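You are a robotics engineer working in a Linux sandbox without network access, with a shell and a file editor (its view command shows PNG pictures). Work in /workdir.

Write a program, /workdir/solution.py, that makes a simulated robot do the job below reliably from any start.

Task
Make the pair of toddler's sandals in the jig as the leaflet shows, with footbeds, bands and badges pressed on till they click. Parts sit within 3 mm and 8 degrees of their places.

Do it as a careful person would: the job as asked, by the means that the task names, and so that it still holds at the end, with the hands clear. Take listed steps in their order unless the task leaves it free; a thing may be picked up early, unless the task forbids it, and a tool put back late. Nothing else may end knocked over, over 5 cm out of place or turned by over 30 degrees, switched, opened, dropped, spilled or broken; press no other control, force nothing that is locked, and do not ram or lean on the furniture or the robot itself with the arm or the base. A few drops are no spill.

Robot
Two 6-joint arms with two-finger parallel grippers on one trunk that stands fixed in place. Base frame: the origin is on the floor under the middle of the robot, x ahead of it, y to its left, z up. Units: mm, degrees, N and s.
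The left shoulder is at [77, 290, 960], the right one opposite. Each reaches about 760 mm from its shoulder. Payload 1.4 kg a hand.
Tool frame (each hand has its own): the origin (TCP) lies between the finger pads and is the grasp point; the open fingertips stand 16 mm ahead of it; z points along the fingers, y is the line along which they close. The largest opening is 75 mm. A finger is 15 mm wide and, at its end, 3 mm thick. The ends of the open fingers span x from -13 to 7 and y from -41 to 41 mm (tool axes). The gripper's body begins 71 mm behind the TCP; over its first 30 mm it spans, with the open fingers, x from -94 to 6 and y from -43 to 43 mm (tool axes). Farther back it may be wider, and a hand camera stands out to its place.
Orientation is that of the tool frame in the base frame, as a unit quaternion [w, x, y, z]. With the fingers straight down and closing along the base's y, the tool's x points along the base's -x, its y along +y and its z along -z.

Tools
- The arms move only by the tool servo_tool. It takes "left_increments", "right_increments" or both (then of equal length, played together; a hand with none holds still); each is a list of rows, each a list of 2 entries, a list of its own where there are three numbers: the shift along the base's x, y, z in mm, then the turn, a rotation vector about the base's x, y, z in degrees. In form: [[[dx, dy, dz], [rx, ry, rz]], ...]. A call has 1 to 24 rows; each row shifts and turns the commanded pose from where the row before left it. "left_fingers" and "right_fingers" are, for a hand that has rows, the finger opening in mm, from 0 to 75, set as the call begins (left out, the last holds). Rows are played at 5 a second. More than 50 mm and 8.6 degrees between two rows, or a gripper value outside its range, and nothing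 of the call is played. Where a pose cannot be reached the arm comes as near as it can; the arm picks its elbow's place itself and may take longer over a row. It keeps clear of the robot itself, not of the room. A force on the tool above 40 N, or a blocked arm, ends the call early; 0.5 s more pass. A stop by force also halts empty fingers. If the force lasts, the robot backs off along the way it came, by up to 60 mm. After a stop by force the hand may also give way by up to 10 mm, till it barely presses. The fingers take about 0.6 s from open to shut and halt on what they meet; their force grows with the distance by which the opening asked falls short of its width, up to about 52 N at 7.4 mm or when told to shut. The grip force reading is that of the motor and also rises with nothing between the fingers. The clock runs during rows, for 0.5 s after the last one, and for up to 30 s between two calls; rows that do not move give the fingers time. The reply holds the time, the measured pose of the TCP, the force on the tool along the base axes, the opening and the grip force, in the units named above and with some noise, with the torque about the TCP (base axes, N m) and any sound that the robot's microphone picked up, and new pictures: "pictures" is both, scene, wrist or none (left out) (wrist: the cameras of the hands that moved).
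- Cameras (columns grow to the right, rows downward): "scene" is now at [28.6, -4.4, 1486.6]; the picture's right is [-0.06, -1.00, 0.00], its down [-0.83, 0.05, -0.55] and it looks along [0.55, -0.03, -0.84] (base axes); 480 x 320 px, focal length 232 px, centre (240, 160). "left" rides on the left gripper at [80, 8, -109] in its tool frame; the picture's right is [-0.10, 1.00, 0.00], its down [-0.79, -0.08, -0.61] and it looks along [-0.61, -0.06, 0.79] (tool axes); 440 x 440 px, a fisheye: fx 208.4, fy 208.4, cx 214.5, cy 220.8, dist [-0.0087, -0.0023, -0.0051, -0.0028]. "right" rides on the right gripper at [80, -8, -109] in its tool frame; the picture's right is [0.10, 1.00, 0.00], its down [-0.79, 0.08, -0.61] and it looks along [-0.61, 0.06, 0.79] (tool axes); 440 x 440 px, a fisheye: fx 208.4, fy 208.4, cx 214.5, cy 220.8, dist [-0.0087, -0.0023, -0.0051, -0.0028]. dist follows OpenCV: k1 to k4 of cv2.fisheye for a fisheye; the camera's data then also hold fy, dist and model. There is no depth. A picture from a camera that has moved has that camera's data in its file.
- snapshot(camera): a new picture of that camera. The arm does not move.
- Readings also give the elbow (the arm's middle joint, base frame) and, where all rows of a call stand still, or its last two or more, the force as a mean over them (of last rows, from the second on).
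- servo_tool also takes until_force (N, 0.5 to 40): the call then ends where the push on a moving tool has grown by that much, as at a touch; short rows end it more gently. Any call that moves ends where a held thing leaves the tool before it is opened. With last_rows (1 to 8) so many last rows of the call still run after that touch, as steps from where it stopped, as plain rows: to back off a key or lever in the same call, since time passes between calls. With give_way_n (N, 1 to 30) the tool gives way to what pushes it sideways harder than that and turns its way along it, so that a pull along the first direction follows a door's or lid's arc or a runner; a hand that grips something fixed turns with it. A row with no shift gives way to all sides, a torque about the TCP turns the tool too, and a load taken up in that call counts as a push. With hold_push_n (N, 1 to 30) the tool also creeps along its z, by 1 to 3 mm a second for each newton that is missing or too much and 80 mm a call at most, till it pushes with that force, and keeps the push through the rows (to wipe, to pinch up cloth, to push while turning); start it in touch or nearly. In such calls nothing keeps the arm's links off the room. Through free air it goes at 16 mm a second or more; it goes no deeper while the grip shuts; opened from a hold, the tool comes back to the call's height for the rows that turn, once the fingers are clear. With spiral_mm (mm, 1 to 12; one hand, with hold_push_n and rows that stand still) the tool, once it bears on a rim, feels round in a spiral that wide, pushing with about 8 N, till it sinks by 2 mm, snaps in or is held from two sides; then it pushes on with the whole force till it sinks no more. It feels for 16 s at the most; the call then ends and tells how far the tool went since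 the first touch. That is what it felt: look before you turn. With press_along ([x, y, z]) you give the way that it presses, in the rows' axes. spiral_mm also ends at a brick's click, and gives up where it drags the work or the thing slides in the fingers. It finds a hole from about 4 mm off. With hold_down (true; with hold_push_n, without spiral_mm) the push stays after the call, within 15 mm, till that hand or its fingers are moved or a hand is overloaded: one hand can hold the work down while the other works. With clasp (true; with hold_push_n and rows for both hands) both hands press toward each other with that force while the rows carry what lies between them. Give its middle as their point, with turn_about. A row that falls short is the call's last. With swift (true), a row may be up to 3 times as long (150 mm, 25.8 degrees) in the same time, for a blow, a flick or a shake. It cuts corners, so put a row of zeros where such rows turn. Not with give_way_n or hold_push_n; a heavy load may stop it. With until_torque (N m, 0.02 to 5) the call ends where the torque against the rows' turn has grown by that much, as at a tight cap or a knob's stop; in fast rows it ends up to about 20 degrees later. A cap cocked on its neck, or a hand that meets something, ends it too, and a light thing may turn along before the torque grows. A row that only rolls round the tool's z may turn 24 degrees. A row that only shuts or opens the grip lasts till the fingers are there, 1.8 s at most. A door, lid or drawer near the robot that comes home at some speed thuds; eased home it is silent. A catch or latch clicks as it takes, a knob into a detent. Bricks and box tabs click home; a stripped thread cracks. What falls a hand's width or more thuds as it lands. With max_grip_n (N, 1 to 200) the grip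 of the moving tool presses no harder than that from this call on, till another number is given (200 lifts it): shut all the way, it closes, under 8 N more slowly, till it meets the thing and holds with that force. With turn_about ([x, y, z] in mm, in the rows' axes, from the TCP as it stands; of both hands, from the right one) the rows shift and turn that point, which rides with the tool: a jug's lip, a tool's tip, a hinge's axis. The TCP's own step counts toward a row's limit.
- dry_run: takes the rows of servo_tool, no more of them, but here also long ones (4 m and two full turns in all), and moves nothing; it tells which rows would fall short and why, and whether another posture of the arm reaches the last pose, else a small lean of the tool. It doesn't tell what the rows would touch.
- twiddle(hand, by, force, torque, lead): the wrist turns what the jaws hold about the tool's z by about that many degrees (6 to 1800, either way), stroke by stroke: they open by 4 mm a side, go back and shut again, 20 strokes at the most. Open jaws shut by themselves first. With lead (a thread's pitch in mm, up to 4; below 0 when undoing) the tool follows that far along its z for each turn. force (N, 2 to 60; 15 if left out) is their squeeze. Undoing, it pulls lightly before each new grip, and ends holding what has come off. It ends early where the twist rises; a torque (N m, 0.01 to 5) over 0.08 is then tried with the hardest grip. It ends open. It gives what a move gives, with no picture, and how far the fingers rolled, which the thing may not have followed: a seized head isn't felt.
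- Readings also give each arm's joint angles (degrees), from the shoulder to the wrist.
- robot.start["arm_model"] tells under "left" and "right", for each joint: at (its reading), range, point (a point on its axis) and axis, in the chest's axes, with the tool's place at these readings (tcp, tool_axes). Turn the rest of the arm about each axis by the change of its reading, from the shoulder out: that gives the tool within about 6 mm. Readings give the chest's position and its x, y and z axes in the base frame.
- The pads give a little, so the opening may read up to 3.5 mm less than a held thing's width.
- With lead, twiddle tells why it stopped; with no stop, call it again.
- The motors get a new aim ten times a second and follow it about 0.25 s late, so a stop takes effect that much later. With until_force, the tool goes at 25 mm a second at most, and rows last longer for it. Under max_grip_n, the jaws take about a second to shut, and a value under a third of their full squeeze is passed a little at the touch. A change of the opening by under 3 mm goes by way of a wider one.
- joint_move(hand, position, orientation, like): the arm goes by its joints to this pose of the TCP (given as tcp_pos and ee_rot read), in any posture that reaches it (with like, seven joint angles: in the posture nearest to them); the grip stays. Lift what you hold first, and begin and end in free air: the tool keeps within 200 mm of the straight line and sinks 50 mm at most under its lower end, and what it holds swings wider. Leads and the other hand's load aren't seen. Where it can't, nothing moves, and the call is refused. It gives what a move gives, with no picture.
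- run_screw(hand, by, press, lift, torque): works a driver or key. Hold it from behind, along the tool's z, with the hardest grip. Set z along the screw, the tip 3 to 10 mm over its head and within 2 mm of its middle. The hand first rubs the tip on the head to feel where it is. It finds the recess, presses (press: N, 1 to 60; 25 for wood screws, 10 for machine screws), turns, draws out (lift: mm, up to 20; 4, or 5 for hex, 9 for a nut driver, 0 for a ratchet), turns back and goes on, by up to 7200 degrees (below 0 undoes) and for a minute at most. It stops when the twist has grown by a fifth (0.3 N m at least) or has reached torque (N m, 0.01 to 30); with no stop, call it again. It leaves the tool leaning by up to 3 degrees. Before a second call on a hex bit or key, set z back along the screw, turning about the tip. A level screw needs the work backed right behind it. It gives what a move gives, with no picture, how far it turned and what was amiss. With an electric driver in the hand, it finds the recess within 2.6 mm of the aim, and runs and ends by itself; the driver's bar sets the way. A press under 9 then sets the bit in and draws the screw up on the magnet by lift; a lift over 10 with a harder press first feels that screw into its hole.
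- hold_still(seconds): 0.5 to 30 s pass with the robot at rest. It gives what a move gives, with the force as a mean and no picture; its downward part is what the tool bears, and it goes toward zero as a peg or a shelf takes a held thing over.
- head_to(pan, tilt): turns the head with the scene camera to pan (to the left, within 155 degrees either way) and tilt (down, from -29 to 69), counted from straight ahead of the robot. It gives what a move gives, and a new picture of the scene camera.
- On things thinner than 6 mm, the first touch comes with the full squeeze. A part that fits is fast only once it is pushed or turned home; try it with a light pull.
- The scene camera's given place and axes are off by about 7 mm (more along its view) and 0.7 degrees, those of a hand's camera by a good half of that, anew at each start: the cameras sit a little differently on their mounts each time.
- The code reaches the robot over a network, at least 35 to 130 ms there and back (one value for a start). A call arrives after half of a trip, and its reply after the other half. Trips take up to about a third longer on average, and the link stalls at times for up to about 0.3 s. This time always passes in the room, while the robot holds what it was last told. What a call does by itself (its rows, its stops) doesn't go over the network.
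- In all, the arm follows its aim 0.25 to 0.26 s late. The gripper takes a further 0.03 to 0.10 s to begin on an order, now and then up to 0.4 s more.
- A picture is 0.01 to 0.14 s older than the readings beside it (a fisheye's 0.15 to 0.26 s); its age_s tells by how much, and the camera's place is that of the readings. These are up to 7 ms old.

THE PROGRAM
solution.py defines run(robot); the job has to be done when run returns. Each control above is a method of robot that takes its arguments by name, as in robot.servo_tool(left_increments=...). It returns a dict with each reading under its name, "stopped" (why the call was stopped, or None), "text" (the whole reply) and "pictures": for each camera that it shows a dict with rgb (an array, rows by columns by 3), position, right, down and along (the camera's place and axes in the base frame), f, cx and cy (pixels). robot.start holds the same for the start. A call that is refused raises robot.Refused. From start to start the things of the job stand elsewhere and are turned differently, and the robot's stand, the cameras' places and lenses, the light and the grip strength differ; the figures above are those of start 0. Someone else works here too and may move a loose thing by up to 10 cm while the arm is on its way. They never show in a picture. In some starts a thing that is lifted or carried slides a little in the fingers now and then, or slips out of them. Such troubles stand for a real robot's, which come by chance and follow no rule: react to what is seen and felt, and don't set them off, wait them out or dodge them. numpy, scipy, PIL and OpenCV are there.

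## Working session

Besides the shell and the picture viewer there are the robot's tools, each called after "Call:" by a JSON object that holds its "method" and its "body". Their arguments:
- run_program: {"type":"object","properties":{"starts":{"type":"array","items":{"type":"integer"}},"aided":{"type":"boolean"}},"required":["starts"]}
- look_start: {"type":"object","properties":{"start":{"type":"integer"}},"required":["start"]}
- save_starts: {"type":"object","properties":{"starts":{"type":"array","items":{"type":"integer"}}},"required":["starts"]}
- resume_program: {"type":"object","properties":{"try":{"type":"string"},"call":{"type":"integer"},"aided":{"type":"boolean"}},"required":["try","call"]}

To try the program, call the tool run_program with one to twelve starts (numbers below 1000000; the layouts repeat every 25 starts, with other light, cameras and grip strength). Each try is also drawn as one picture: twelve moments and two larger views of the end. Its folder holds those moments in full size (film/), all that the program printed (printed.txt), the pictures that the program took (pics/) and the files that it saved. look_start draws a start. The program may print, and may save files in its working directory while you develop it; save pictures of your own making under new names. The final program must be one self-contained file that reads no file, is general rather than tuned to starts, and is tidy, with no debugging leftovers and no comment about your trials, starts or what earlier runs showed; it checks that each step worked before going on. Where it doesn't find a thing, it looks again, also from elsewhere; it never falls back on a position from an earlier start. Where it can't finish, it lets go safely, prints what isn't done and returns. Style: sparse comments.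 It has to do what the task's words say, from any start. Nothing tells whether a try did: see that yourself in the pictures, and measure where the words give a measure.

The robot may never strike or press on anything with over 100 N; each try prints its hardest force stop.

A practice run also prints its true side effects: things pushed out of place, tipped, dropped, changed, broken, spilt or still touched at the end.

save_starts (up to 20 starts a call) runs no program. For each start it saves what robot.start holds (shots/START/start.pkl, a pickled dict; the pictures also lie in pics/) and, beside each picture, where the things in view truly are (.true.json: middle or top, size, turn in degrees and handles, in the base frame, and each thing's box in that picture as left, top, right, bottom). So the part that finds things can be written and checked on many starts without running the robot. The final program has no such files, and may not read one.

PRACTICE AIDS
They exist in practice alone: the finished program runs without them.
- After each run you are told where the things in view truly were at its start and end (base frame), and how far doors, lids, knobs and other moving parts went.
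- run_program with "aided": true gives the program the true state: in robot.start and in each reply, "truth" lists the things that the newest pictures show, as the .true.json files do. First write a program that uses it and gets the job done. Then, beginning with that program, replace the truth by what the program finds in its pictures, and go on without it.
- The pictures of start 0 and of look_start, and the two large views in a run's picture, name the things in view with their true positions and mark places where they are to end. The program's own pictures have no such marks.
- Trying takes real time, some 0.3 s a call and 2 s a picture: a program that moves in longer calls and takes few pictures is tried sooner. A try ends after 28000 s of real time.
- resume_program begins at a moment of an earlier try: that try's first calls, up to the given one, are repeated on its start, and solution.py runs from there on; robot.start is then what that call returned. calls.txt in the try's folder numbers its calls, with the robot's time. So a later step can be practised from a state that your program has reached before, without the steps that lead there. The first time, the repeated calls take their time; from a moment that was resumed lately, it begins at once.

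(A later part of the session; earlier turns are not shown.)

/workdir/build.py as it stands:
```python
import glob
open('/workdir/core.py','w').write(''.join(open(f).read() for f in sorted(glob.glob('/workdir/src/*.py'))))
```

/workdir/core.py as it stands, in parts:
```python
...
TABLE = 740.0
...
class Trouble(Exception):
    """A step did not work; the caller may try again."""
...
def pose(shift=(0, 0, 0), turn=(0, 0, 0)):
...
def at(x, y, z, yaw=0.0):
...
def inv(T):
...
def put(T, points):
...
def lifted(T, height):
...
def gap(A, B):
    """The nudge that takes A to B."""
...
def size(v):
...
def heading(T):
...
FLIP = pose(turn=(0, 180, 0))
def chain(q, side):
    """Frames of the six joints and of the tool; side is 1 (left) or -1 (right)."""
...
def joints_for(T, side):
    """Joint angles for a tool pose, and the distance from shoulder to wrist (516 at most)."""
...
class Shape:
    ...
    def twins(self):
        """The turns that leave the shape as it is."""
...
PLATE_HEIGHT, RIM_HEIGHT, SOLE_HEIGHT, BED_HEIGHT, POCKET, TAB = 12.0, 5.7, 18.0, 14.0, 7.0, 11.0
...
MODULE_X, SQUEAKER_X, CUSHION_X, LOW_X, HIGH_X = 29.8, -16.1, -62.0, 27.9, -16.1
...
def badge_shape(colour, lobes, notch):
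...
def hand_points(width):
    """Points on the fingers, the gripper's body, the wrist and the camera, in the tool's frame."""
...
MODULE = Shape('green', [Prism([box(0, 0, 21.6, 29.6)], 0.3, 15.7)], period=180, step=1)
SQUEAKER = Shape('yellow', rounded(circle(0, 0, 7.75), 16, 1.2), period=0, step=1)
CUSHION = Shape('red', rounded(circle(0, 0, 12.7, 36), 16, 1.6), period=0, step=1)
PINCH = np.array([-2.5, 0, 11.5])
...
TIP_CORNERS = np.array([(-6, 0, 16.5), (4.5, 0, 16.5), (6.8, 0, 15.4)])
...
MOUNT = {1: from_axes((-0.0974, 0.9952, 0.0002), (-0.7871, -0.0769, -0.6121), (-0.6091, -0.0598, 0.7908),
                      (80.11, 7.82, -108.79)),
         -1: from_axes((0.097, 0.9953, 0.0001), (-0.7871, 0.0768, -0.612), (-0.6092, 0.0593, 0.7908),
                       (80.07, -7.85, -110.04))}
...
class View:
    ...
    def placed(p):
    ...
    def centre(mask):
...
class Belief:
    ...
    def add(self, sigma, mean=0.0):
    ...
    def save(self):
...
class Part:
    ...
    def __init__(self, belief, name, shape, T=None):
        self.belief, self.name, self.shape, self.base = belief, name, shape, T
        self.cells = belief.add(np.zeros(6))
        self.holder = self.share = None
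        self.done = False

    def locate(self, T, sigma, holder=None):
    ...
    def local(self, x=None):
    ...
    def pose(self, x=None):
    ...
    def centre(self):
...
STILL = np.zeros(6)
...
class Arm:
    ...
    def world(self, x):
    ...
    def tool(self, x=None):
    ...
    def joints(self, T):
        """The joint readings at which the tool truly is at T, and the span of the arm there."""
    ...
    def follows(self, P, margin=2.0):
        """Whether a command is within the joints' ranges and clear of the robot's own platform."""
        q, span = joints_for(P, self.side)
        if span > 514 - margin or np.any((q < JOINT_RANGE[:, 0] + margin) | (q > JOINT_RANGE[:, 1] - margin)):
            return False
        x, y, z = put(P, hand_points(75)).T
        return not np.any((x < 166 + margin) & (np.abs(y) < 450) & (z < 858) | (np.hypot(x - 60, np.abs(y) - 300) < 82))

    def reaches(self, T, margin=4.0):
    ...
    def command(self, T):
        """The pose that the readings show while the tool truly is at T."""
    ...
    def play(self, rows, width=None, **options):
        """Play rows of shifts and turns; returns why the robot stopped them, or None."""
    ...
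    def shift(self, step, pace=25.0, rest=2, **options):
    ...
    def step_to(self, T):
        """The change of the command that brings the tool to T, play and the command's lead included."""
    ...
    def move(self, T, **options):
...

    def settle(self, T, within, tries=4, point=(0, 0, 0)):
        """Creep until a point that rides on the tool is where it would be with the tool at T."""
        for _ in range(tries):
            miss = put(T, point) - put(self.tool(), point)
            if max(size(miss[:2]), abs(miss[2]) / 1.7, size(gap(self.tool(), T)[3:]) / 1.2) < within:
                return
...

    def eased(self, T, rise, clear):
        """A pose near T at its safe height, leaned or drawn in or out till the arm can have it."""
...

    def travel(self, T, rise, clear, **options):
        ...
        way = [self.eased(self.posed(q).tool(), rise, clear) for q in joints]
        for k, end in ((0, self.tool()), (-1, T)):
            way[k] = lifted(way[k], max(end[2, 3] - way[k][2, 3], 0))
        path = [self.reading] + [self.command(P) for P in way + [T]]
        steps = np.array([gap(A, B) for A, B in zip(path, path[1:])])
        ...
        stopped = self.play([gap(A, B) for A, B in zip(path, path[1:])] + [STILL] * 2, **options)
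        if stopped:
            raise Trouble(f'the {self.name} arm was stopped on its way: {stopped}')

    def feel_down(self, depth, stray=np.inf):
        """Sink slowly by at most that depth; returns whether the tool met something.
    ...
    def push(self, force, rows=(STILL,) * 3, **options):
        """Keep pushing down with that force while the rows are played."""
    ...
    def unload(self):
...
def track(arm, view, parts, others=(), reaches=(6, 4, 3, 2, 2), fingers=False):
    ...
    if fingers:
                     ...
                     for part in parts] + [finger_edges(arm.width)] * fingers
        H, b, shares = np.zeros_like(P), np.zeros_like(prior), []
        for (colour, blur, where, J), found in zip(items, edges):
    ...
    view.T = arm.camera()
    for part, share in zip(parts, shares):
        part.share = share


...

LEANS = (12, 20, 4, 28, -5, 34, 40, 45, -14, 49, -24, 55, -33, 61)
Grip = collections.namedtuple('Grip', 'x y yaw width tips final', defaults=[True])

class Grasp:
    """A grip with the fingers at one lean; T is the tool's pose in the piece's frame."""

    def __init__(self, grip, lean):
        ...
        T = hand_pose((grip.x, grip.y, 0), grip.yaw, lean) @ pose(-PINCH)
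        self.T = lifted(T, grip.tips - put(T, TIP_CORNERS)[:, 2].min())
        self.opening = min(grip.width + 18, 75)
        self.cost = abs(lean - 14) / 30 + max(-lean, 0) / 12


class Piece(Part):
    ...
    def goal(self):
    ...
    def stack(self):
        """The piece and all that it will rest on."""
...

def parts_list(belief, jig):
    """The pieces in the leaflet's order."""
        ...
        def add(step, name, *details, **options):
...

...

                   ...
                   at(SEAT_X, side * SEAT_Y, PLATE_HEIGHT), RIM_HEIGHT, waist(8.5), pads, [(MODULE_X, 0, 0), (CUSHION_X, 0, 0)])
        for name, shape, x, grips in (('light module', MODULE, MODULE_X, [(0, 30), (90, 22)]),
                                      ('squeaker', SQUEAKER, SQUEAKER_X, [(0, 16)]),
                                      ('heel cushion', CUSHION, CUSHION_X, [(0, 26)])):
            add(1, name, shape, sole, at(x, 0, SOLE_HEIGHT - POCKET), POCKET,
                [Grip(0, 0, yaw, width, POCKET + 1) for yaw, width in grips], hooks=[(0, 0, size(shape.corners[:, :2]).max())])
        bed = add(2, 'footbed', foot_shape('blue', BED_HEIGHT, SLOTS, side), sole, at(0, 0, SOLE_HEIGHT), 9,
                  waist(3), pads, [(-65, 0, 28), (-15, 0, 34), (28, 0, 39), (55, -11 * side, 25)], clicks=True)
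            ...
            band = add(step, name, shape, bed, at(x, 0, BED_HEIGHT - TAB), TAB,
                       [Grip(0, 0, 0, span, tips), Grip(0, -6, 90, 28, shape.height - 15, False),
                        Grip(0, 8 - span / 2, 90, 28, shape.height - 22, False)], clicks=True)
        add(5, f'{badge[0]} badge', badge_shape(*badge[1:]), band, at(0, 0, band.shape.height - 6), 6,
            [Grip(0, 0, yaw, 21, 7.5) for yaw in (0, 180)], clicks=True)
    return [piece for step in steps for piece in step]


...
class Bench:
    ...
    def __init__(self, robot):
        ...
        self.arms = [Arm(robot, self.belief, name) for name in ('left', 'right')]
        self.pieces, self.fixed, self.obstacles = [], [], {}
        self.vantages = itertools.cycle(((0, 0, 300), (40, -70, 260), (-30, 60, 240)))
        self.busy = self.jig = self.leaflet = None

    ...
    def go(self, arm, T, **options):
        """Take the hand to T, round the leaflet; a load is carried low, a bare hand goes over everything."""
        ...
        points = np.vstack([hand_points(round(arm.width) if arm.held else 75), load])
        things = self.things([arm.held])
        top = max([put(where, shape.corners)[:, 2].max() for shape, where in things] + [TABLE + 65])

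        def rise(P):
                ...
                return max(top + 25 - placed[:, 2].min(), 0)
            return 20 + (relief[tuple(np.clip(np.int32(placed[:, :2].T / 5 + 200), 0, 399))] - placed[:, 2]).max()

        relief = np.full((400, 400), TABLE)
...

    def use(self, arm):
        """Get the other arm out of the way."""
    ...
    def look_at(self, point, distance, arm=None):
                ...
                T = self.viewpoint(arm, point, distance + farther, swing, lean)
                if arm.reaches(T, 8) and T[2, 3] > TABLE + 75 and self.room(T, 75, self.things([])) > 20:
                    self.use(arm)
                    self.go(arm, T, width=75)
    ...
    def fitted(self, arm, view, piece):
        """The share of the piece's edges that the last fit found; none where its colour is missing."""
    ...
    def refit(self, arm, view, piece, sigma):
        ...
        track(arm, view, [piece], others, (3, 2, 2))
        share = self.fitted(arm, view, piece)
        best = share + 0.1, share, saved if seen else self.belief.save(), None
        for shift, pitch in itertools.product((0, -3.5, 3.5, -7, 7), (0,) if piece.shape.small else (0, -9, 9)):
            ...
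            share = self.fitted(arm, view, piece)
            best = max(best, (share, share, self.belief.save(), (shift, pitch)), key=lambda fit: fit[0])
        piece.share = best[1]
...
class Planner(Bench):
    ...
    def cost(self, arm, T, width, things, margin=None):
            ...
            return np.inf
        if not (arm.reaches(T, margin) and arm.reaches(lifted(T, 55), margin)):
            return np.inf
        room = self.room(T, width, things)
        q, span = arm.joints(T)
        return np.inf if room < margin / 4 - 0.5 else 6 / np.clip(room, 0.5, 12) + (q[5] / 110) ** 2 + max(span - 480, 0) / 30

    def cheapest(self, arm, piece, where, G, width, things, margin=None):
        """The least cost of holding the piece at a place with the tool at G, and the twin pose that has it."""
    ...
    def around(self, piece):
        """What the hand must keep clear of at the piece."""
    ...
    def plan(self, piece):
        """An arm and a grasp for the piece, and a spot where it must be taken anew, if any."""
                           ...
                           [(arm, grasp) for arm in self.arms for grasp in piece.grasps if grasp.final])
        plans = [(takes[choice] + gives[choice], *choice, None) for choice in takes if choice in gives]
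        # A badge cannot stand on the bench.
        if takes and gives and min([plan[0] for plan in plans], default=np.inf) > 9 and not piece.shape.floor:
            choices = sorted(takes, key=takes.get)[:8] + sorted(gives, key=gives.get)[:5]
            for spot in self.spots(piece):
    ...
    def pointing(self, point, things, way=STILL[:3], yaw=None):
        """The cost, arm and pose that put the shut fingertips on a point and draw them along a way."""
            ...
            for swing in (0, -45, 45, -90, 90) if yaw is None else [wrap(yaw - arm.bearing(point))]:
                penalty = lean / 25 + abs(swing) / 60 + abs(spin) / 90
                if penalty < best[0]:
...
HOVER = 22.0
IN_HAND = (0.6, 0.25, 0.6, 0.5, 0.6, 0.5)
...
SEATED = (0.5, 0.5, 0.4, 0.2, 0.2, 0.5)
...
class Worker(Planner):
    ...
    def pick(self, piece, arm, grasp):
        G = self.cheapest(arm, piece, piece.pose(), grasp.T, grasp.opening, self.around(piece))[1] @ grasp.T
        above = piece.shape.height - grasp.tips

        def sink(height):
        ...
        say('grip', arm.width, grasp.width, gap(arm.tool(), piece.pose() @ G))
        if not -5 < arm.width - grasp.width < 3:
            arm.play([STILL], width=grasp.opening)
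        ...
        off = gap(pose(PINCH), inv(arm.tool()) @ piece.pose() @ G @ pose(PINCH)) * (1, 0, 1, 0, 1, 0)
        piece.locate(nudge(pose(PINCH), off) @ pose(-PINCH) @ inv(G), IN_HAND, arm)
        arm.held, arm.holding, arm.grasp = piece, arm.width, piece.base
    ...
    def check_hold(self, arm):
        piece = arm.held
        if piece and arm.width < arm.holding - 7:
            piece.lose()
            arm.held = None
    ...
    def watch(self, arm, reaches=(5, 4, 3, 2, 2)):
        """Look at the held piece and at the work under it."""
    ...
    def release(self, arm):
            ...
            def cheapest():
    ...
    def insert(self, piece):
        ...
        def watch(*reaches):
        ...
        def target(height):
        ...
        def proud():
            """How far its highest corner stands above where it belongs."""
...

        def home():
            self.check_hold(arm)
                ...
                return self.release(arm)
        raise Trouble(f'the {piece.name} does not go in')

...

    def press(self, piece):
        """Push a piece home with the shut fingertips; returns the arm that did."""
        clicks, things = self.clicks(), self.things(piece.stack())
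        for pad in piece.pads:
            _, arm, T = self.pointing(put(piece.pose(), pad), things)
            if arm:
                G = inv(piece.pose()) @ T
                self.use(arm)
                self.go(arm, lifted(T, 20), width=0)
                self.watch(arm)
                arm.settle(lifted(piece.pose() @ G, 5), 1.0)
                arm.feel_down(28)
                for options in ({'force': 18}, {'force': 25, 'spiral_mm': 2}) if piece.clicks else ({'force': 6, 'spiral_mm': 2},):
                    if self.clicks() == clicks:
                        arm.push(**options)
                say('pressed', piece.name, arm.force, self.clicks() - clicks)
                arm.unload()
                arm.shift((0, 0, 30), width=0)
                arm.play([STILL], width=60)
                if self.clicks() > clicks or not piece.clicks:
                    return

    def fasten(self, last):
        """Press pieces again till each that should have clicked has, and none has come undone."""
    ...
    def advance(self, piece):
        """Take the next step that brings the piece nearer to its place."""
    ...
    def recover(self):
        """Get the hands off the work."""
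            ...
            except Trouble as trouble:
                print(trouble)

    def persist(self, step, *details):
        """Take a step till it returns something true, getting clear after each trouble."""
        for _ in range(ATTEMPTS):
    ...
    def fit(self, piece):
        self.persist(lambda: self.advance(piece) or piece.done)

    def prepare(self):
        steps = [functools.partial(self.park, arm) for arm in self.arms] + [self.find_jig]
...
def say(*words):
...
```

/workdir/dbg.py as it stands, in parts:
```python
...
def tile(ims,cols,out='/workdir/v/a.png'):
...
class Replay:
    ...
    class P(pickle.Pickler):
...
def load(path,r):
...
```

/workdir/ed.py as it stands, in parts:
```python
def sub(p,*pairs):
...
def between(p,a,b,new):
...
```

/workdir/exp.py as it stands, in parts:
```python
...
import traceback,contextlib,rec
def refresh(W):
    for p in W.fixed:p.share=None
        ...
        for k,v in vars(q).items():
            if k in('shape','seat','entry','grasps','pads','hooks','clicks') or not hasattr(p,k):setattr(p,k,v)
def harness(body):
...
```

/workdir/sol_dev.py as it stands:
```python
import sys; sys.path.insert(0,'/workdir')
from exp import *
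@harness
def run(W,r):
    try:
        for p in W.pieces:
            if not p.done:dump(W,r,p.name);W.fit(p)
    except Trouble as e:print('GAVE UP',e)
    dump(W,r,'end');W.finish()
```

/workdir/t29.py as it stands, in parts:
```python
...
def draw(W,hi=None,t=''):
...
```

```bash
cd /workdir; cat ed.py; cat plantest.py; cat evall.sh; cat ev.py | head -60
```

```text
def sub(p,*pairs):
    p='/workdir/src/'+p;s=open(p).read()
    for a,b in zip(pairs[::2],pairs[1::2]):
        assert a in s,(p,a);s=s.replace(a,b)
    open(p,'w').write(s)
def between(p,a,b,new):
    p='/workdir/src/'+p;s=open(p).read();i=s.index(a);j=s.index(b,i) if b else len(s)
    open(p,'w').write(s[:i]+new+s[j:])
import sys; sys.path.insert(0,'/workdir')
from dbg import *
from tab import things
def world(s):
    st=pickle.load(open(f'/workdir/shots/{s}/start.pkl','rb'));W=Worker(Fake(st));T=things(s)
    b=[t['centre'] for t in T if 'star' in t['name']][0];J=at(b[0]+176,b[1]+30.6,740)
    v=st['pictures']['scene'];rgb=v['rgb']+1.0
    W.set_jig(J,View(v,np.median(rgb/rgb.sum(axis=2,keepdims=True),axis=(0,1))))
    x,y,a={3:(287,-21,0),6:(283,-128,-2),12:(264,18,1),15:(287,46,-1),17:(260,-27,3),20:(234,98,0),21:(266,40,-3),22:(271,21,1),0:(265,-27,3),16:(242,0,-3)}.get(s,(280,0,0));W.leaflet=J@at(x,y,0,a)
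    W.obstacles[HOLDER]=J@at(-176,0,0);used=set()
    for p in W.pieces:
        key=p.name.split()[-1]
        C=[t for t in T if key in t['name'] and (key!='band' or p.shape.colour in t['name'] and p.name.split()[1] in t['name']) and (key not in('sole','footbed') or p.name.split()[0] in t['name']) and (key!='badge' or p.name.split()[1] in t['name']) and id(t) not in used]
        if key=='module':C=[t for t in C if 'light' in t['name']]
        if not C:continue
        t=max(C,key=lambda t:p.side*t['centre'][1]);used.add(id(t))
        W.sight(p,at(*t['centre'][:2],740+p.shape.floor,t['yaw']+90)@pose(-p.shape.middle*(1,1,0)))
    return W
if __name__=='__main__':
  for s in map(int,sys.argv[1:]):
    W=world(s);t0=time.time();out=[];worst=0
    for p in W.pieces:
        if p.base is not None:
          seq=[]
          for k in range(7):
            t=time.time()
            try:
              for W.margin in(5,2.5,1.2):
                plan=W.plan(p)
                room=not plan and W.plan_room(p)
                stroke=not(plan or room) and W.plan_drag(p)
                if plan or room or stroke:break
              else:raise Trouble()
              if W.margin<5:seq.append(f'M{W.margin}')
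              if room:seq.append(f'room[{room[0].name}]');W.sight(room[0],room[3])
              elif not plan:
                arm,G,way,end=stroke;G=inv(p.pose())@G;seq.append(f'drag{arm.name[0]}({size(way):.0f},lean{np.degrees(np.arccos(-G[2,2])):.0f})');W.sight(p,end)
              elif plan[2] is not None:seq.append(f'stage{plan[0].name[0]}{plan[1].lean}/{plan[1].width:.0f}({plan[2][0,3]:.0f},{plan[2][1,3]:.0f},{heading(plan[2]):.0f})');W.sight(p,plan[2])
              else:
                if seq or plan[1].lean>40:seq.append(f'{plan[0].name[0]}{plan[1].lean}')
                break
            except Trouble as e:seq.append('FAIL');break
            finally:worst=max(worst,time.time()-t)
          if seq:out.append(p.name+': '+' '.join(seq))
        p.locate(p.goal(),SEATED);p.done=True
    print(s,f'{time.time()-t0:.0f}s worst {worst:.0f}s',' | '.join(out),flush=True)
# evall.sh out run...
out=$1; shift; export OMP_NUM_THREADS=1; rm -rf /tmp/ev; mkdir -p /tmp/ev
for r in "$@"; do echo $r; done | xargs -P2 -I{} sh -c 'python3 ev.py {} > /tmp/ev/{}.txt 2>&1'; cat /tmp/ev/*.txt > $out; wc -l $out
"""ev.py out.pk run... : evaluate the present vision on recorded cases"""
import sys,os,re
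if os.environ.get('OLD'):sys.path.insert(0,'/workdir/frozen');import core
sys.path.insert(0,'/workdir')
from dbg import *
import rec,contextlib,io
from tab import things
from exp import refresh
def cases(run):
    L,base=read_log(run);d=read_log.dir;ck=int(re.search(r'checkpoint (\d+)',open(d+'/out.txt').read())[1])
    r=Fake(None);W=load(f'{d}/ck_{ck:04d}.pkl',r);refresh(W);f=open(d+'/cases.pk','rb');T=things(int(run.split('_')[1])%25)
    while 1:
        try:c=pickle.load(f)
        except (EOFError,pickle.UnpicklingError):return
        if c['i']-base>=len(L) or L[c['i']-base][0]!='snapshot':continue
        rec.restore(W,c['state']);r.start=L[c['i']-base][2]
        arm=[a for a in W.arms if a.name==c['arm']][0];piece=[p for p in W.pieces if p.name==c['piece']][0]
        kind=c['kind'] if c['kind']!='refit' else 'held' if piece.holder else None
        if kind:yield kind,c['i'],W,arm,piece,r.start,T
def view_of(arm,o):
    v=View(o['pictures'][arm.name],arm.grey);v.T=arm.camera();return v
def evaluate(kind,W,arm,piece,o,T):
    buf=io.StringIO();res=None
    with contextlib.redirect_stdout(buf):
        try:
            if kind=='confirm':W.confirm(arm,view_of(arm,o),piece)
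            elif kind=='held':piece.share=None;W.refit(arm,view_of(arm,o),piece,SLIDE);res=piece.share
            else:res=W.inspect(arm,piece)
        except Trouble as e:res='TROUBLE'
    return res,[l for l in buf.getvalue().split('\n') if l and not l.startswith('watch')],true_state(W,o,T).get(piece)
if __name__=='__main__':
  for run in sys.argv[1:]:
    seen={}
    for kind,i,W,arm,piece,o,T in cases(run):
        if os.environ.get('KIND',kind)!=kind:continue
        seen[kind,piece.name]=seen.get((kind,piece.name),0)+1
        if seen[kind,piece.name]>6:continue
        res,lines,t=evaluate(kind,W,arm,piece,o,T)
        print(run,i,kind,piece.name.replace(' ','_'),res if not isinstance(res,float) else round(res,2),'|',' ; '.join(l.replace(piece.name,'').replace('np.float64','').replace('array','') for l in lines)[:170],'|',t,flush=True)
```

```bash
cd /workdir; rm -rf src_old2; cp -r src src_old2; cp core.py frozen/core.py; cat > /tmp/e1.py <<'E'
import sys;sys.path.insert(0,'/workdir')
from ed import *
sub('d_arm.py',"x, y, z = put(P, hand_points(75)).T","x, y, z = put(P, hand_points(96)).T",
"""        for k, end in ((0, self.tool()), (-1, T)):
            way[k] = lifted(way[k], max(end[2, 3] - way[k][2, 3], 0))
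""","""        heights = np.array([P[2, 3] for P in way])
        safe = ndimage.maximum_filter1d(heights, 5)
        safe[[0, -1]] = np.maximum(safe[[0, -1]], (self.tool()[2, 3], T[2, 3]))
        way = [lifted(P, more) for P, more in zip(way, safe - heights)]
""",
"""        if stopped:
            raise Trouble(f'the {self.name} arm was stopped on its way: {stopped}')
""","""        if stopped or size(gap(self.tool(), T)[:3]) > 30:
            raise Trouble(f'the {self.name} arm did not get to its goal: {stopped or "it was held back"}')
""",
"""        H, b, shares = np.zeros_like(P), np.zeros_like(prior), []""","""        H, b, shares = np.zeros_like(P), np.zeros_like(prior), []""",
"""    for part, share in zip(parts, shares):
        part.share = share
""","""    for part, share, found in zip(parts, shares, edges):
        part.share, part.extent = share, found[-1].sum()
""")
between('d_arm.py',"    def settle(","    def eased(",'''    def settle(self, T, within, point=(0, 0, 0)):
        """Creep until a point that rides on the tool is where it would be with the tool at T.

        The joints stick and slip, so each small step lands a little differently.
        """
        for k in range(10):
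            miss = put(T, point) - put(self.tool(), point)
            if max(size(miss[:2]), abs(miss[2]) / 2, size(gap(self.tool(), T)[3:]) / 1.3) < within * (1 + k / 10):
                return
            if size(miss) > 25 or self.shift(self.step_to(T) * (0.75 if size(miss) < 3 else 1)):
                raise Trouble(f'the {self.name} arm met something')

''')
sub('c_vision.py',"        self.holder = self.share = None\n","        self.holder = self.share = self.extent = None\n")
sub('e_parts.py',"LEANS = (12, 20, 4, 28, -5, 34, 40, 45, -14, 49, -24, 55, -33, 61)","LEANS = (12, 20, 4, 28, -5, 34, 40, 45, -14, 49, -24, 55, -33, 61, 67)",
"Grip = collections.namedtuple('Grip', 'x y yaw width tips final', defaults=[True])","Grip = collections.namedtuple('Grip', 'x y yaw width tips final skew', defaults=[True, 0])",
'''    """A grip with the fingers at one lean; T is the tool's pose in the piece's frame."""
''','''    """A grip with the fingers at one lean.

    T is the tool's pose in the piece's frame, and squared is that once the pads have turned a skewed piece.
    """
''',
"""        self.T = lifted(T, grip.tips - put(T, TIP_CORNERS)[:, 2].min())
        self.opening = min(grip.width + 18, 75)
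        self.cost = abs(lean - 14) / 30 + max(-lean, 0) / 12
""","""        self.squared = lifted(T, grip.tips - put(T, TIP_CORNERS)[:, 2].min())
        self.T = at(grip.x, grip.y, 0, grip.skew) @ at(-grip.x, -grip.y, 0) @ self.squared
        self.opening, self.excess = min(grip.width + 18 + abs(grip.skew), 75), 3 + abs(grip.skew) / 2
        self.cost = abs(lean - 14) / 30 + max(-lean, 0) / 12 + abs(grip.skew) / 5
""",
"""def parts_list(""",'''def across(shape, yaw, tips):
    """The grip on the middle of a small shape."""
    reach = put(at(0, 0, 0, -yaw), shape.corners)[:, 1]
    return Grip(*put(at(0, 0, 0, yaw), (0, (reach.max() + reach.min()) / 2, 0))[:2], yaw, np.ptp(reach), tips)


def parts_list(''',
"""        for name, shape, x, grips in (('light module', MODULE, MODULE_X, [(0, 30), (90, 22)]),
                                      ('squeaker', SQUEAKER, SQUEAKER_X, [(0, 16)]),
                                      ('heel cushion', CUSHION, CUSHION_X, [(0, 26)])):
            add(1, name, shape, sole, at(x, 0, SOLE_HEIGHT - POCKET), POCKET,
                [Grip(0, 0, yaw, width, POCKET + 1) for yaw, width in grips], hooks=[(0, 0, size(shape.corners[:, :2]).max())])
""","""        for name, shape, x, yaws in (('light module', MODULE, MODULE_X, (0, 90)), ('squeaker', SQUEAKER, SQUEAKER_X, (0,)),
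                                     ('heel cushion', CUSHION, CUSHION_X, (0,))):
            add(1, name, shape, sole, at(x, 0, SOLE_HEIGHT - POCKET), POCKET,
                [across(shape, yaw, POCKET + 1) for yaw in yaws], hooks=[(0, 0, size(shape.corners[:, :2]).max())])
""",
"""                       [Grip(0, 0, 0, span, tips), Grip(0, -6, 90, 28, shape.height - 15, False),
                        Grip(0, 8 - span / 2, 90, 28, shape.height - 22, False)], clicks=True)
        add(5, f'{badge[0]} badge', badge_shape(*badge[1:]), band, at(0, 0, band.shape.height - 6), 6,
            [Grip(0, 0, yaw, 21, 7.5) for yaw in (0, 180)], clicks=True)
""","""                       [Grip(0, 0, 0, span, tips), Grip(0, 8 - span / 2, 90, 28, shape.height - 22, False)]
                       + [Grip(0, -6, 90, 28, shape.height - 15, False, skew) for skew in (0, -24, 24)], clicks=True)
        shape = badge_shape(*badge[1:])
        add(5, f'{badge[0]} badge', shape, band, at(0, 0, band.shape.height - 6), 6,
            [across(shape, yaw, 7.5) for yaw in range(0, 360, 36 if badge[2] == 5 else 60)], clicks=True)
""")
sub('f_bench.py',"        self.pieces, self.fixed, self.obstacles = [], [], {}\n","        self.pieces, self.fixed, self.obstacles, self.failures = [], [], {}, []\n",
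"""        things = self.things([arm.held])
        top =""","""        things = self.things([arm.held]) + [(rim.shape, rim.pose()) for rim in self.fixed[1:]]
        top =""",
"""            return 20 + (relief[tuple(np.clip(np.int32(placed[:, :2].T / 5 + 200), 0, 399))] - placed[:, 2]).max()
""","""            under = relief[tuple(np.clip(np.int32(placed[:, :2].T / 5 + 200), 0, 399))]
            return 20 + arm.held.shape.radius / 10 + (under - placed[:, 2]).max()
""",
"""    def use(self, arm):""",'''    def in_sight(self, arm, T, point):
        """Whether the camera of a hand at T sees the point past the robot's own platform."""
        x, y, z = np.linspace(put(T, MOUNT[arm.side][:3, 3]), point, 16).T
        return not np.any((x < 166) & (np.abs(y) < 450) & (z < 850))

    def mishaps(self, arm, T):
        """How often things have lately gone wrong with the hand over that place, turned that way."""
        return sum(hand is arm and size(F[:2, 3] - T[:2, 3]) < 20 and size(gap(F, T)[3:]) < 6 for hand, F in self.failures)

    def use(self, arm):''',
"""                if arm.reaches(T, 8) and T[2, 3] > TABLE + 75 and self.room(T, 75, self.things([])) > 20:
""","""                if (arm.reaches(T, 8) and T[2, 3] > TABLE + 75 and self.in_sight(arm, T, point) and not self.mishaps(arm, T)
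                        and self.room(T, 75, self.things([])) > 20):
""",
"""        share = self.fitted(arm, view, piece)
        best = share + 0.1""","""        share, extent = self.fitted(arm, view, piece), piece.extent
        best = share + 0.1""",
"""            best = max(best, (share, share, self.belief.save(), (shift, pitch)), key=lambda fit: fit[0])""",
"""            score = share * min(1, (piece.extent + 3) / (extent + 1))
            best = max(best, (score, share, self.belief.save(), (shift, pitch)), key=lambda fit: fit[0])""")
sub('g_plan.py',"""        if not (arm.reaches(T, margin) and arm.reaches(lifted(T, 55), margin)):
            return np.inf
        room = self.room(T, width, things)
        q, span = arm.joints(T)
        return np.inf if room < margin / 4 - 0.5 else 6 / np.clip(room, 0.5, 12) + (q[5] / 110) ** 2 + max(span - 480, 0) / 30
""","""        if not (arm.reaches(T, margin) and arm.reaches(lifted(T, 55), margin) and self.in_sight(arm, T, T[:3, 3])):
            return np.inf
        room = self.room(T, width, things)
        if room < margin / 4 - 0.5:
            return np.inf
        q, span = arm.joints(T)
        return 6 / np.clip(room, 0.5, 12) + (q[5] / 110) ** 2 + max(span - 480, 0) / 30 + 1.5 * self.mishaps(arm, T)
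""",
"""        plans = [(takes[choice] + gives[choice], *choice, None) for choice in takes if choice in gives]
        # A badge cannot stand on the bench.
        if takes and gives and min([plan[0] for plan in plans], default=np.inf) > 9 and not piece.shape.floor:
""","""        # The wrist yields when leaning fingers press down.
        gives = {choice: cost + max(choice[1].lean - 20, 0) / 4 for choice, cost in gives.items()}
        plans = [(takes[choice] + gives[choice], *choice, None) for choice in takes if choice in gives]
        loss = min([plan[0] for plan in plans], default=np.inf) - min(takes.values(), default=0) - min(gives.values(), default=0)
        # A badge cannot stand on the bench.
        if takes and gives and loss > 4.5 and not piece.shape.floor:
""",
"penalty = lean / 25 + abs(swing) / 60 + abs(spin) / 90","penalty = lean / (25 if way.any() else 8) + abs(swing) / 60 + abs(spin) / 90")
sub('h_work.py',"""        G = self.cheapest(arm, piece, piece.pose(), grasp.T, grasp.opening, self.around(piece))[1] @ grasp.T
        above = piece.shape.height - grasp.tips
""","""        twin = self.cheapest(arm, piece, piece.pose(), grasp.T, grasp.opening, self.around(piece))[1]
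        G, above = twin @ grasp.T, piece.shape.height - grasp.tips
""",
"if not -5 < arm.width - grasp.width < 3:","if not -5 < arm.width - grasp.width < grasp.excess:",
"pose(-PINCH) @ inv(G), IN_HAND, arm)","pose(-PINCH) @ inv(twin @ grasp.squared), IN_HAND, arm)",
"""        piece = arm.held
        arm.unload()
        piece.locate(piece.pose()""","""        piece = arm.held
        piece.locate(piece.pose()""",
"""                print(trouble)
                self.recover()
        raise""","""                print(trouble)
                self.failures += [(arm, arm.tool()) for arm in self.arms if arm is self.busy]
                self.recover()
        raise""",
"""        self.persist(lambda: self.advance(piece) or piece.done)
""","""        self.persist(lambda: self.advance(piece) or piece.done)
        self.failures.clear()
""")
between('h_work.py',"        def home():","        raise Trouble(f'the {piece.name} does not go in')",'''        def entered():
            self.check_hold(arm)
            say('   miss', gap(piece.goal() @ twin, piece.pose()), proud(), arm.force, self.clicks() - clicks)
            if not (piece.clicks or piece.shape.small):
                watch()
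            if self.clicks() > clicks:
                return True
            return proud() < max(piece.entry - 4.5, 2.8 + 0.7 * attempt) and size(gap(piece.goal(), piece.pose())[:2]) < 3.5

        def fasten():
            for twist in (0, 2.5, -2.5)[:1 if piece.shape.small else 3]:
                if piece.clicks and self.clicks() <= clicks:
                    arm.push(16, [np.array([0, 0, 0, 0, 0, twist * k / 3]) for k in (1, 1, 1, -1, -1, -1)])
                    say('   pushed', gap(piece.goal() @ twin, piece.pose()), proud(), arm.force, self.clicks() - clicks)

        twin = cheapest()
        self.go(arm, target(piece.entry + HOVER))
        watch((9, 6, 4, 3, 2, 2))
        for _ in range(4):
            twin = cheapest()
            arm.move(target(piece.entry + 6), until_force=14)
            watch()
            shown = piece.support.share or 0
            for attempt in range(4):
                if attempt < 3:
                    arm.unload()
                    arm.settle(target(piece.entry + 3), 0.7, point=piece.local()[:3, 3])
                    say('   near', gap(piece.goal() @ twin, piece.pose()))
                    arm.feel_down(proud() + 18, stray=2.5)
                else:
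                    arm.push(9, [STILL], spiral_mm=3)
                if entered():
                    fasten()
                    return self.release(arm)
            arm.unload()
            arm.shift((0, 0, piece.entry + 8))
            watch()
            if shown > 0.6 and (piece.support.share or 0) < 0.3:
                # It sticks in its support and has lifted that along.
                say('STUCK')
                arm.feel_down(piece.entry + 26)
                return self.release(arm)
''')
between('h_work.py',"    def press(self, piece):","    def fasten(self, last):",'''    def press(self, piece):
        """Push a piece home with the shut fingertips."""
        clicks, things = self.clicks(), self.things(piece.stack())
        ways = sorted((self.pointing(put(piece.pose(), pad), things) for pad in piece.pads), key=lambda way: way[0])
        for arm, G in [(arm, inv(piece.pose()) @ T) for cost, arm, T in ways if cost < ways[0][0] + 2.5]:
            self.use(arm)
            self.go(arm, lifted(piece.pose() @ G, 20), width=0)
            self.watch(arm)
            arm.settle(lifted(piece.pose() @ G, 5), 1.0)
            arm.feel_down(28)
            for options in ({'force': 16}, {'force': 24}) if piece.clicks else ({'force': 6, 'spiral_mm': 2},):
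                if self.clicks() == clicks:
                    arm.push(**options)
            say('pressed', piece.name, arm.joints(arm.tool())[0], arm.force, self.clicks() - clicks)
            arm.shift((0, 0, 40), width=0)
            arm.play([STILL], width=60)
            if self.clicks() > clicks or not piece.clicks:
                return

''')
E
python3 /tmp/e1.py && python3 build.py && sed -i "s/if k in('shape'/if k in('shape'/; s/def refresh(W):/def refresh(W):\n    W.__dict__.setdefault('failures',[])/" exp.py && OMP_NUM_THREADS=1 python3 t32.py 025_171 338 "right high band" 2>&1 | tail -6 | cut -c1-300; (OMP_NUM_THREADS=1 python3 plantest.py $(seq 0 2 24) > /tmp/p0.txt 2>&1 &  OMP_NUM_THREADS=1 python3 plantest.py $(seq 1 2 23) > /tmp/p1.txt 2>&1; wait); cat /tmp/p0.txt /tmp/p1.txt | sort -n | cut -c1-420
```

```text
give left 60/20/0:15,0.9 28/20/1:3,2.5 28/20/1:1,5.8 60/28/0:18,0.6 28/28/1:3,2.1 28/28/1:3,2.1 28/28/1:1,inf 60/34/0:20,0.6 28/34/1:3,2.1 28/34/1:3,2.0 28/34/1:0,inf 60/40/0:21,0.6 28/40/1:3,2.1 28/40/1:3,2.0 28/40/1:-0,inf 60/45/0:21,0.6 28/45/1:3,2.0 28/45/1:3,2.1 28/45/1:-0,inf 60/49/0:21,0.6 28
give right 60/12/0:12,0.8 28/12/0:3,2.2 28/12/0:3,2.2 28/12/0:0,inf 28/12/0:-3,inf 60/20/0:15,0.6 28/20/0:3,2.0 28/20/0:3,2.0 28/20/0:1,8.0 28/20/0:-3,inf 28/4/0:2,inf 28/4/1:-1,inf 60/28/0:18,0.6 28/28/0:3,2.0 28/28/0:3,2.0 28/28/0:0,inf 28/28/0:-4,inf 28/-5/1:-2,inf 60/34/0:20,0.6 28/34/0:3,2.0 28
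(<core.Arm object at 0x7fd4fc8ed810>, <core.Grasp object at 0x7fd4f513c350>, array([[   0.17,   -0.98,    0.  ,  415.82],
       [   0.98,    0.17,    0.  , -128.91],
       [   0.  ,    0.  ,    1.  ,  740.  ],
       [   0.  ,    0.  ,    0.  ,    1.  ]])) 0.3248577117919922
0 15s worst 3s left sole: dragl(102,lean22) stagel12/64(534,175,60) l28 | left light module: l45 | left footbed: dragl(102,lean63) dragl(102,lean52) stagel34/64(510,223,-100) l28 | left low band: l45
1 14s worst 5s left sole: stagel12/64(346,674,140) l12 | left light module: dragl(102,lean63) stagel40/30(411,450,60) l12 | right high band: stager45/60(371,70,0) l12
2 9s worst 1s right sole: stager12/64(440,-184,100) r12 | right footbed: stager12/64(440,-224,100) r12
3 10s worst 2s left sole: stagel12/64(384,125,60) l12
4 8s worst 1s 
5 25s worst 14s left sole: dragl(132,lean45) stagel28/64(420,333,-100) l12 | left footbed: stagel20/64(442,286,80) l20
6 9s worst 1s right sole: stager12/64(434,-465,60) r12
7 21s worst 8s left sole: dragl(102,lean45) l4 | right sole: stager12/64(452,-327,-80) r12 | left footbed: stagel12/64(414,125,60) l12 | left high band: stagel12/28(371,80,100) l12 | right high band: FAIL
8 13s worst 2s left heel cushion: stagel49/25(361,50,0) l20 | right footbed: stager20/64(500,-264,100) r12 | right low band: stager40/28(441,-250,60) r20 | left high band: stagel45/28(441,250,40) l28
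9 13s worst 3s right sole: stager12/64(422,-334,80) r12 | left footbed: dragl(102,lean35) l12
10 13s worst 2s left sole: stagel12/64(420,213,-100) l12 | right footbed: dragr(102,lean45) r20
11 20s worst 11s left sole: stagel20/64(362,286,80) l12 | right sole: stager12/64(380,-214,100) r12 | right light module: r45 | right high band: stager49/28(441,-240,60) r20
12 11s worst 4s right sole: stager12/64(356,-466,40) r12
13 10s worst 2s left sole: stagel28/64(388,164,-120) l12 | left high band: stagel4/60(411,150,160) l20
14 15s worst 4s left sole: stagel20/64(478,114,-120) l12 | right sole: stager12/64(358,-506,-120) r12 | left low band: stagel12/28(361,60,80) r12 | left high band: stagel12/28(361,60,80) r12
15 7s worst 1s left high band: stagel12/28(411,150,20) l20
16 13s worst 6s left sole: dragr(102,lean8) l12
17 14s worst 4s left sole: stagel12/64(362,286,80) l12 | right sole: stager12/64(282,-167,-80) l12
18 15s worst 2s left sole: stagel12/64(424,125,60) l12 | right sole: stager12/64(422,-334,80) r12 | left heel cushion: stagel45/25(401,100,0) l12 | right footbed: stager40/64(438,-386,-120) r12
19 6s worst 1s 
20 8s worst 1s right footbed: stager28/64(450,-244,100) r12
21 14s worst 8s right sole: stager12/64(374,-136,-60) l20
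22 7s worst 1s right sole: stager28/64(500,-254,100) r12
23 7s worst 1s left footbed: stagel20/64(452,236,80) l12
24 8s worst 2s right sole: dragr(132,lean22) stager12/64(472,-324,80) r20 | left light module: stagel12/30(451,310,0) l45 | left low band: l45 | left high band: stagel28/28(431,190,120) l34 | right high band: stager61/28(431,-190,140) r28
```

```bash
cd /workdir; cat > t46.py <<'E'
from t29 import *
s,name=sys.argv[1].split(':');W=world(int(s));name=name.replace('_',' ')
for p in W.pieces:
    if p.name==name:break
    p.locate(p.goal(),SEATED);p.done=True
tile([draw(W,p)],1);print(p.centre(),heading(p.pose()));th=W.around(p)
for arm in W.arms:
    out=[]
    for g in p.grasps:
        for k,tw in enumerate(p.shape.twins()[:2]):
            T=p.pose()@tw@g.T;q,span=joints_for(arm.command(T),arm.side)
            if span<514 and np.all((q>JOINT_RANGE[:,0])&(q<JOINT_RANGE[:,1])):
                P=put(T,hand_points(96));P75=put(T,hand_points(75));f=lambda P:np.maximum(P[:,0]-166,P[:,2]-858).min()
                if f(P75)>-12:out.append(f'{g.width:.0f}/{g.lean}/{k}: keep {f(P75):.0f},{f(P):.0f} sight {W.in_sight(arm,T,T[:3,3]):d} room {W.room(T,g.opening,th):.0f}\n')
    print(arm.name,*out[:30])
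E
OMP_NUM_THREADS=1 python3 t46.py 7:right_high_band; grep -A3 "^plan right high band" runs/025_start157/out.txt | head
```

```text
[ 202. -267.  769.] 31.0
left
right 28/12/0: keep -11,-15 sight 1 room 51
 60/4/0: keep -9,-14 sight 0 room 58
 28/4/1: keep -10,-16 sight 0 room 52
 60/-5/0: keep -1,-6 sight 1 room 52
 28/-5/1: keep -7,-10 sight 1 room 49
 60/-14/0: keep 6,1 sight 1 room 37
 28/-14/1: keep 1,-5 sight 1 room 45
 60/-24/0: keep 6,1 sight 1 room 24
 28/-24/1: keep -11,-19 sight 1 room 49
 28/-24/1: keep 1,-5 sight 1 room 42
 60/-33/0: keep 6,1 sight 1 room 20
 28/-33/1: keep -9,-16 sight 1 room 49
 28/-33/1: keep 1,-5 sight 1 room 42

plan right high band right -24 60 2.5 (array([ 422.1 , -284.96,  740.  ]), np.float64(0.0))
confirm right high band 0.95 [ 213.31 -272.51  768.94] tint 0.9360515
confirm right high band 0.96 [ 213.32 -272.51  768.93] tint 0.9184374
grip 58.5 60 [ 0.15  0.16  0.95 -0.06 -0.1  -0.07]
--
plan right high band right 12 60 5 False
confirm right high band 0.96 [ 419.3  -286.16  768.88] tint 0.7918657
confirm right high band 0.93 [ 419.7  -286.22  768.83] tint 0.75120723
grip 58.5 60 [ 0.46 -0.31  0.28  0.27  0.29 -0.03]
```

```bash
cd /workdir; cat > t47.py <<'E'
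from dbg import *
Q=np.load('v/q.npy');rows=[]
for q in Q:
    side=1 if q[6] else -1
    T=chain(q[:6],side)[-1]
    if T[0,3]>330:continue
    H=hand_points(75);P=put(T,H);d=np.where(np.abs(P[:,1])<450,np.maximum(P[:,0]-166,P[:,2]-858),99);k=d.argmin()
    if d[k]<22:rows.append((round(d[k]),int(q[8]),side,tuple(H[k].round()),tuple(P[k].round()),tuple(q[:6].round())))
last=None
for r in sorted(rows):
    key=r[:4]
    if key!=last:print(*[np.array(x).astype(int) if isinstance(x,tuple) else x for x in r])
    last=key
E
python3 t47.py | head -50
```

```text
0 0 -1 [ 96  24 -96] [164  45 858] [54 42 95 42 95 52]
1 0 -1 [ 96  24 -96] [ 141 -140  859] [ 56 -13 153   0 122  20]
2 0 -1 [ 96 -24 -96] [ 144 -147  860] [ 52 -17 155   0 120  40]
2 0 -1 [ 96  24 -96] [162  46 860] [54 42 95 43 95 52]
3 0 -1 [ 7 40 16] [ 169 -238  763] [ 23  28 134  41  96  -7]
3 0 -1 [  96  -24 -110] [ 169 -189  859] [ 17  12 144  15  99  46]
3 0 -1 [ 96 -24 -96] [ 154 -152  861] [ 39  19 132  22  93  35]
3 0 1 [  96  -24 -124] [169 240 861] [ 40  18 142  10  87 -21]
3 0 1 [  96  -24 -110] [169 237 855] [ 40  16 142  12  87 -20]
4 0 -1 [ 7 40 16] [ 170 -239  821] [ 23  16 131  55  96  -7]
4 0 -1 [  96  -24 -110] [ 170 -266  854] [-15  10 151  13 100  40]
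4 0 -1 [ 96 -24 -96] [150 -81 862] [ 47  26 122  25  92  48]
4 0 1 [  7 -64 -50] [170 160 804] [ 41  13 148   6  83 -37]
4 0 1 [  96  -24 -110] [170 238 854] [ 40  17 142  12  87 -20]
4 0 1 [ 96 -24 -96] [170 236 855] [ 41  13 142  16  88 -20]
5 0 -1 [ 7 40 16] [ 171 -237  765] [ 23  28 133  42  96  -8]
5 0 -1 [  96  -24 -124] [ 171 -265  859] [-16  12 151  10 100  40]
5 0 -1 [  96  -24 -110] [ 171 -267  851] [-16  10 151  12 100  40]
5 0 -1 [ 96 -24 -96] [ 171 -269  862] [-15   4 149  20 100  40]
5 0 1 [  0 -64 -50] [171  73 830] [ 53  19 132  14  72 -46]
5 0 1 [  7 -64 -50] [171 160 833] [ 40   6 146  16  83 -37]
5 0 1 [  7 -40  16] [171 150 812] [ 13  34 128  47  47 -43]
5 0 1 [  96  -24 -124] [ 171 -107  863] [ 59  46  86  35 107  55]
5 0 1 [ 96 -24 -96] [170 236 863] [ 40  12 141  18  87 -20]
5 0 1 [  96    8 -124] [171 -78 863] [ 60  46  86  35 107  56]
5 0 1 [  96   24 -124] [171 418 860] [-23  18 142   8  87 -19]
5 0 1 [ 96  24 -96] [157  -8 863] [56 41 96 38 93 52]
6 0 -1 [  0  64 -50] [ 172 -310  836] [  4  -6 158  24  79 -88]
6 0 -1 [  96  -24 -110] [ 172 -341  856] [-13  10 146   8  92   4]
6 0 -1 [ 96 -24 -96] [ 172 -270  851] [-16   7 150  16 100  41]
6 0 -1 [  96   24 -124] [ 172 -288  857] [ 15   9 150   2  88 -17]
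6 0 1 [  0 -64 -50] [172  72 831] [ 53  19 132  14  72 -46]
6 0 1 [  7 -64 -50] [172 164 844] [ 40   3 146  19  84 -37]
6 0 1 [  96  -24 -124] [171 379 864] [  7   5 156   9  81 -54]
6 0 1 [ 96 -24 -96] [172 286 843] [ 12  39 127  44  47 -44]
6 0 1 [  96   24 -124] [172 419 860] [-23  17 142   8  87 -19]
6 0 1 [  96   24 -110] [172 260 863] [  9  11 144  13  94  20]
6 0 1 [ 96  24 -96] [157  -7 864] [56 41 96 39 93 52]
7 0 -1 [  0 -64 -50] [ 173 -326  864] [-18  -8 151  35 102  82]
7 0 -1 [  0  64 -50] [ 173 -310  813] [  4   1 159  16  79 -88]
7 0 -1 [  96  -24 -124] [ 173 -356  855] [-31  16 144   5  93  15]
7 0 -1 [  96   24 -124] [ 173 -289  851] [ 14  12 150   1  88 -18]
7 0 1 [  0 -64 -50] [173  74 819] [ 52  21 133  12  72 -46]
7 0 1 [  7 -50 -26] [173  78 856] [ 51   6 134  30  91   3]
7 0 1 [  7 -40  16] [173 150 815] [ 13  35 127  49  47 -43]
7 0 1 [  96  -24 -124] [173 -38 862] [65 52 78 34 89  6]
7 0 1 [  96  -24 -110] [173 -41 855] [66 51 78 34 89  6]
7 0 1 [ 96 -24 -96] [173 287 843] [ 12  39 127  44  47 -44]
7 0 1 [ 96  24 -96] [140 269 865] [  7   9 148  19  89  17]
7 1 -1 [  0 -64 -50] [ 173 -327  843] [-18  -3 153  28 102  82]
```

```bash
cd /workdir; python3 - <<'E'
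from ed import *
sub('d_arm.py',"hand_points(96)","hand_points(75)")
E
python3 build.py; OMP_NUM_THREADS=1 python3 plantest.py 7 | cut -c1-500; cat > t48.py <<'E'
from plantest import *
for s in range(25):
    W=world(s);out=[]
    miss=[p.name for p in W.pieces if p.base is None]
    for p in W.pieces:
        if p.shape.floor:
            plan=W.plan(p);out.append(plan and (plan[0].name,plan[1].lean,round(heading(plan[1].T@FLIP))))
        p.locate(p.goal(),SEATED);p.done=True
    print(s,W.jig[:2,3],out,miss)
E
OMP_NUM_THREADS=1 python3 t48.py
```

```text
7 18s worst 6s left sole: dragl(72,lean35) l-5 | right sole: stager12/64(452,-327,-80) r12 | left footbed: stagel12/64(414,125,60) l12 | left high band: stagel12/28(371,80,100) l12 | right high band: stager-24/60(451,-280,120) r12
0 [591.  -50.4] [('left', 34, -36), ('right', 28, 0)] []
1 [491.  249.6] [('left', 12, 0), ('left', 12, 0)] []
2 [441.   49.6] [('left', 12, -72), ('right', 12, 60)] []
3 [ 441.  -100.4] [('right', 12, 72), ('right', 12, 60)] []
4 [491.   49.6] [('left', 12, -36), ('right', 20, 60)] []
5 [541.   -0.4] [('left', 20, -36), ('right', 20, 60)] []
6 [491.  -50.4] [('right', 20, 36), ('right', 12, 60)] []
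7 [ 391.  -100.4] [('right', -5, 0), ('right', -5, 0)] []
8 [541.  -50.4] [('right', 28, 36), ('right', 20, 60)] []
9 [ 441.  -100.4] [('right', 12, 72), ('right', 12, 60)] []
10 [441.   -0.4] [('left', 12, -72), ('right', 12, 60)] []
11 [541.   -0.4] [('left', 20, -36), ('right', 20, 60)] []
12 [491.  -50.4] [('right', 20, 36), ('right', 12, 60)] ['right light module']
13 [491.  -50.4] [('right', 20, 36), ('right', 12, 60)] []
14 [ 441.  -100.4] [('right', 12, 72), ('right', 12, 60)] []
15 [491.  -50.4] [('right', 20, 36), ('right', 12, 60)] ['right squeaker']
16 [ 441.  -100.4] [('right', 12, 72), ('right', 12, 60)] ['right light module']
17 [441.   -0.4] [('left', 12, -72), ('right', 12, 60)] []
18 [ 441.  -100.4] [('right', 12, 72), ('right', 12, 60)] []
19 [491.  -50.4] [('right', 20, 36), ('right', 12, 60)] []
20 [491.   49.6] [('left', 12, -36), ('right', 20, 60)] []
21 [491.   49.6] [('left', 12, -36), ('right', 20, 60)] ['right high band']
22 [541.   -0.4] [('left', 20, -36), ('right', 20, 60)] []
23 [491.  -50.4] [('right', 20, 36), ('right', 12, 60)] []
24 [591.  -50.4] [('left', 34, -36), ('right', 28, 0)] ['right heel cushion']
```

```bash
cd /workdir; cp sol_dev.py solution.py
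```

```text
(no output)
```

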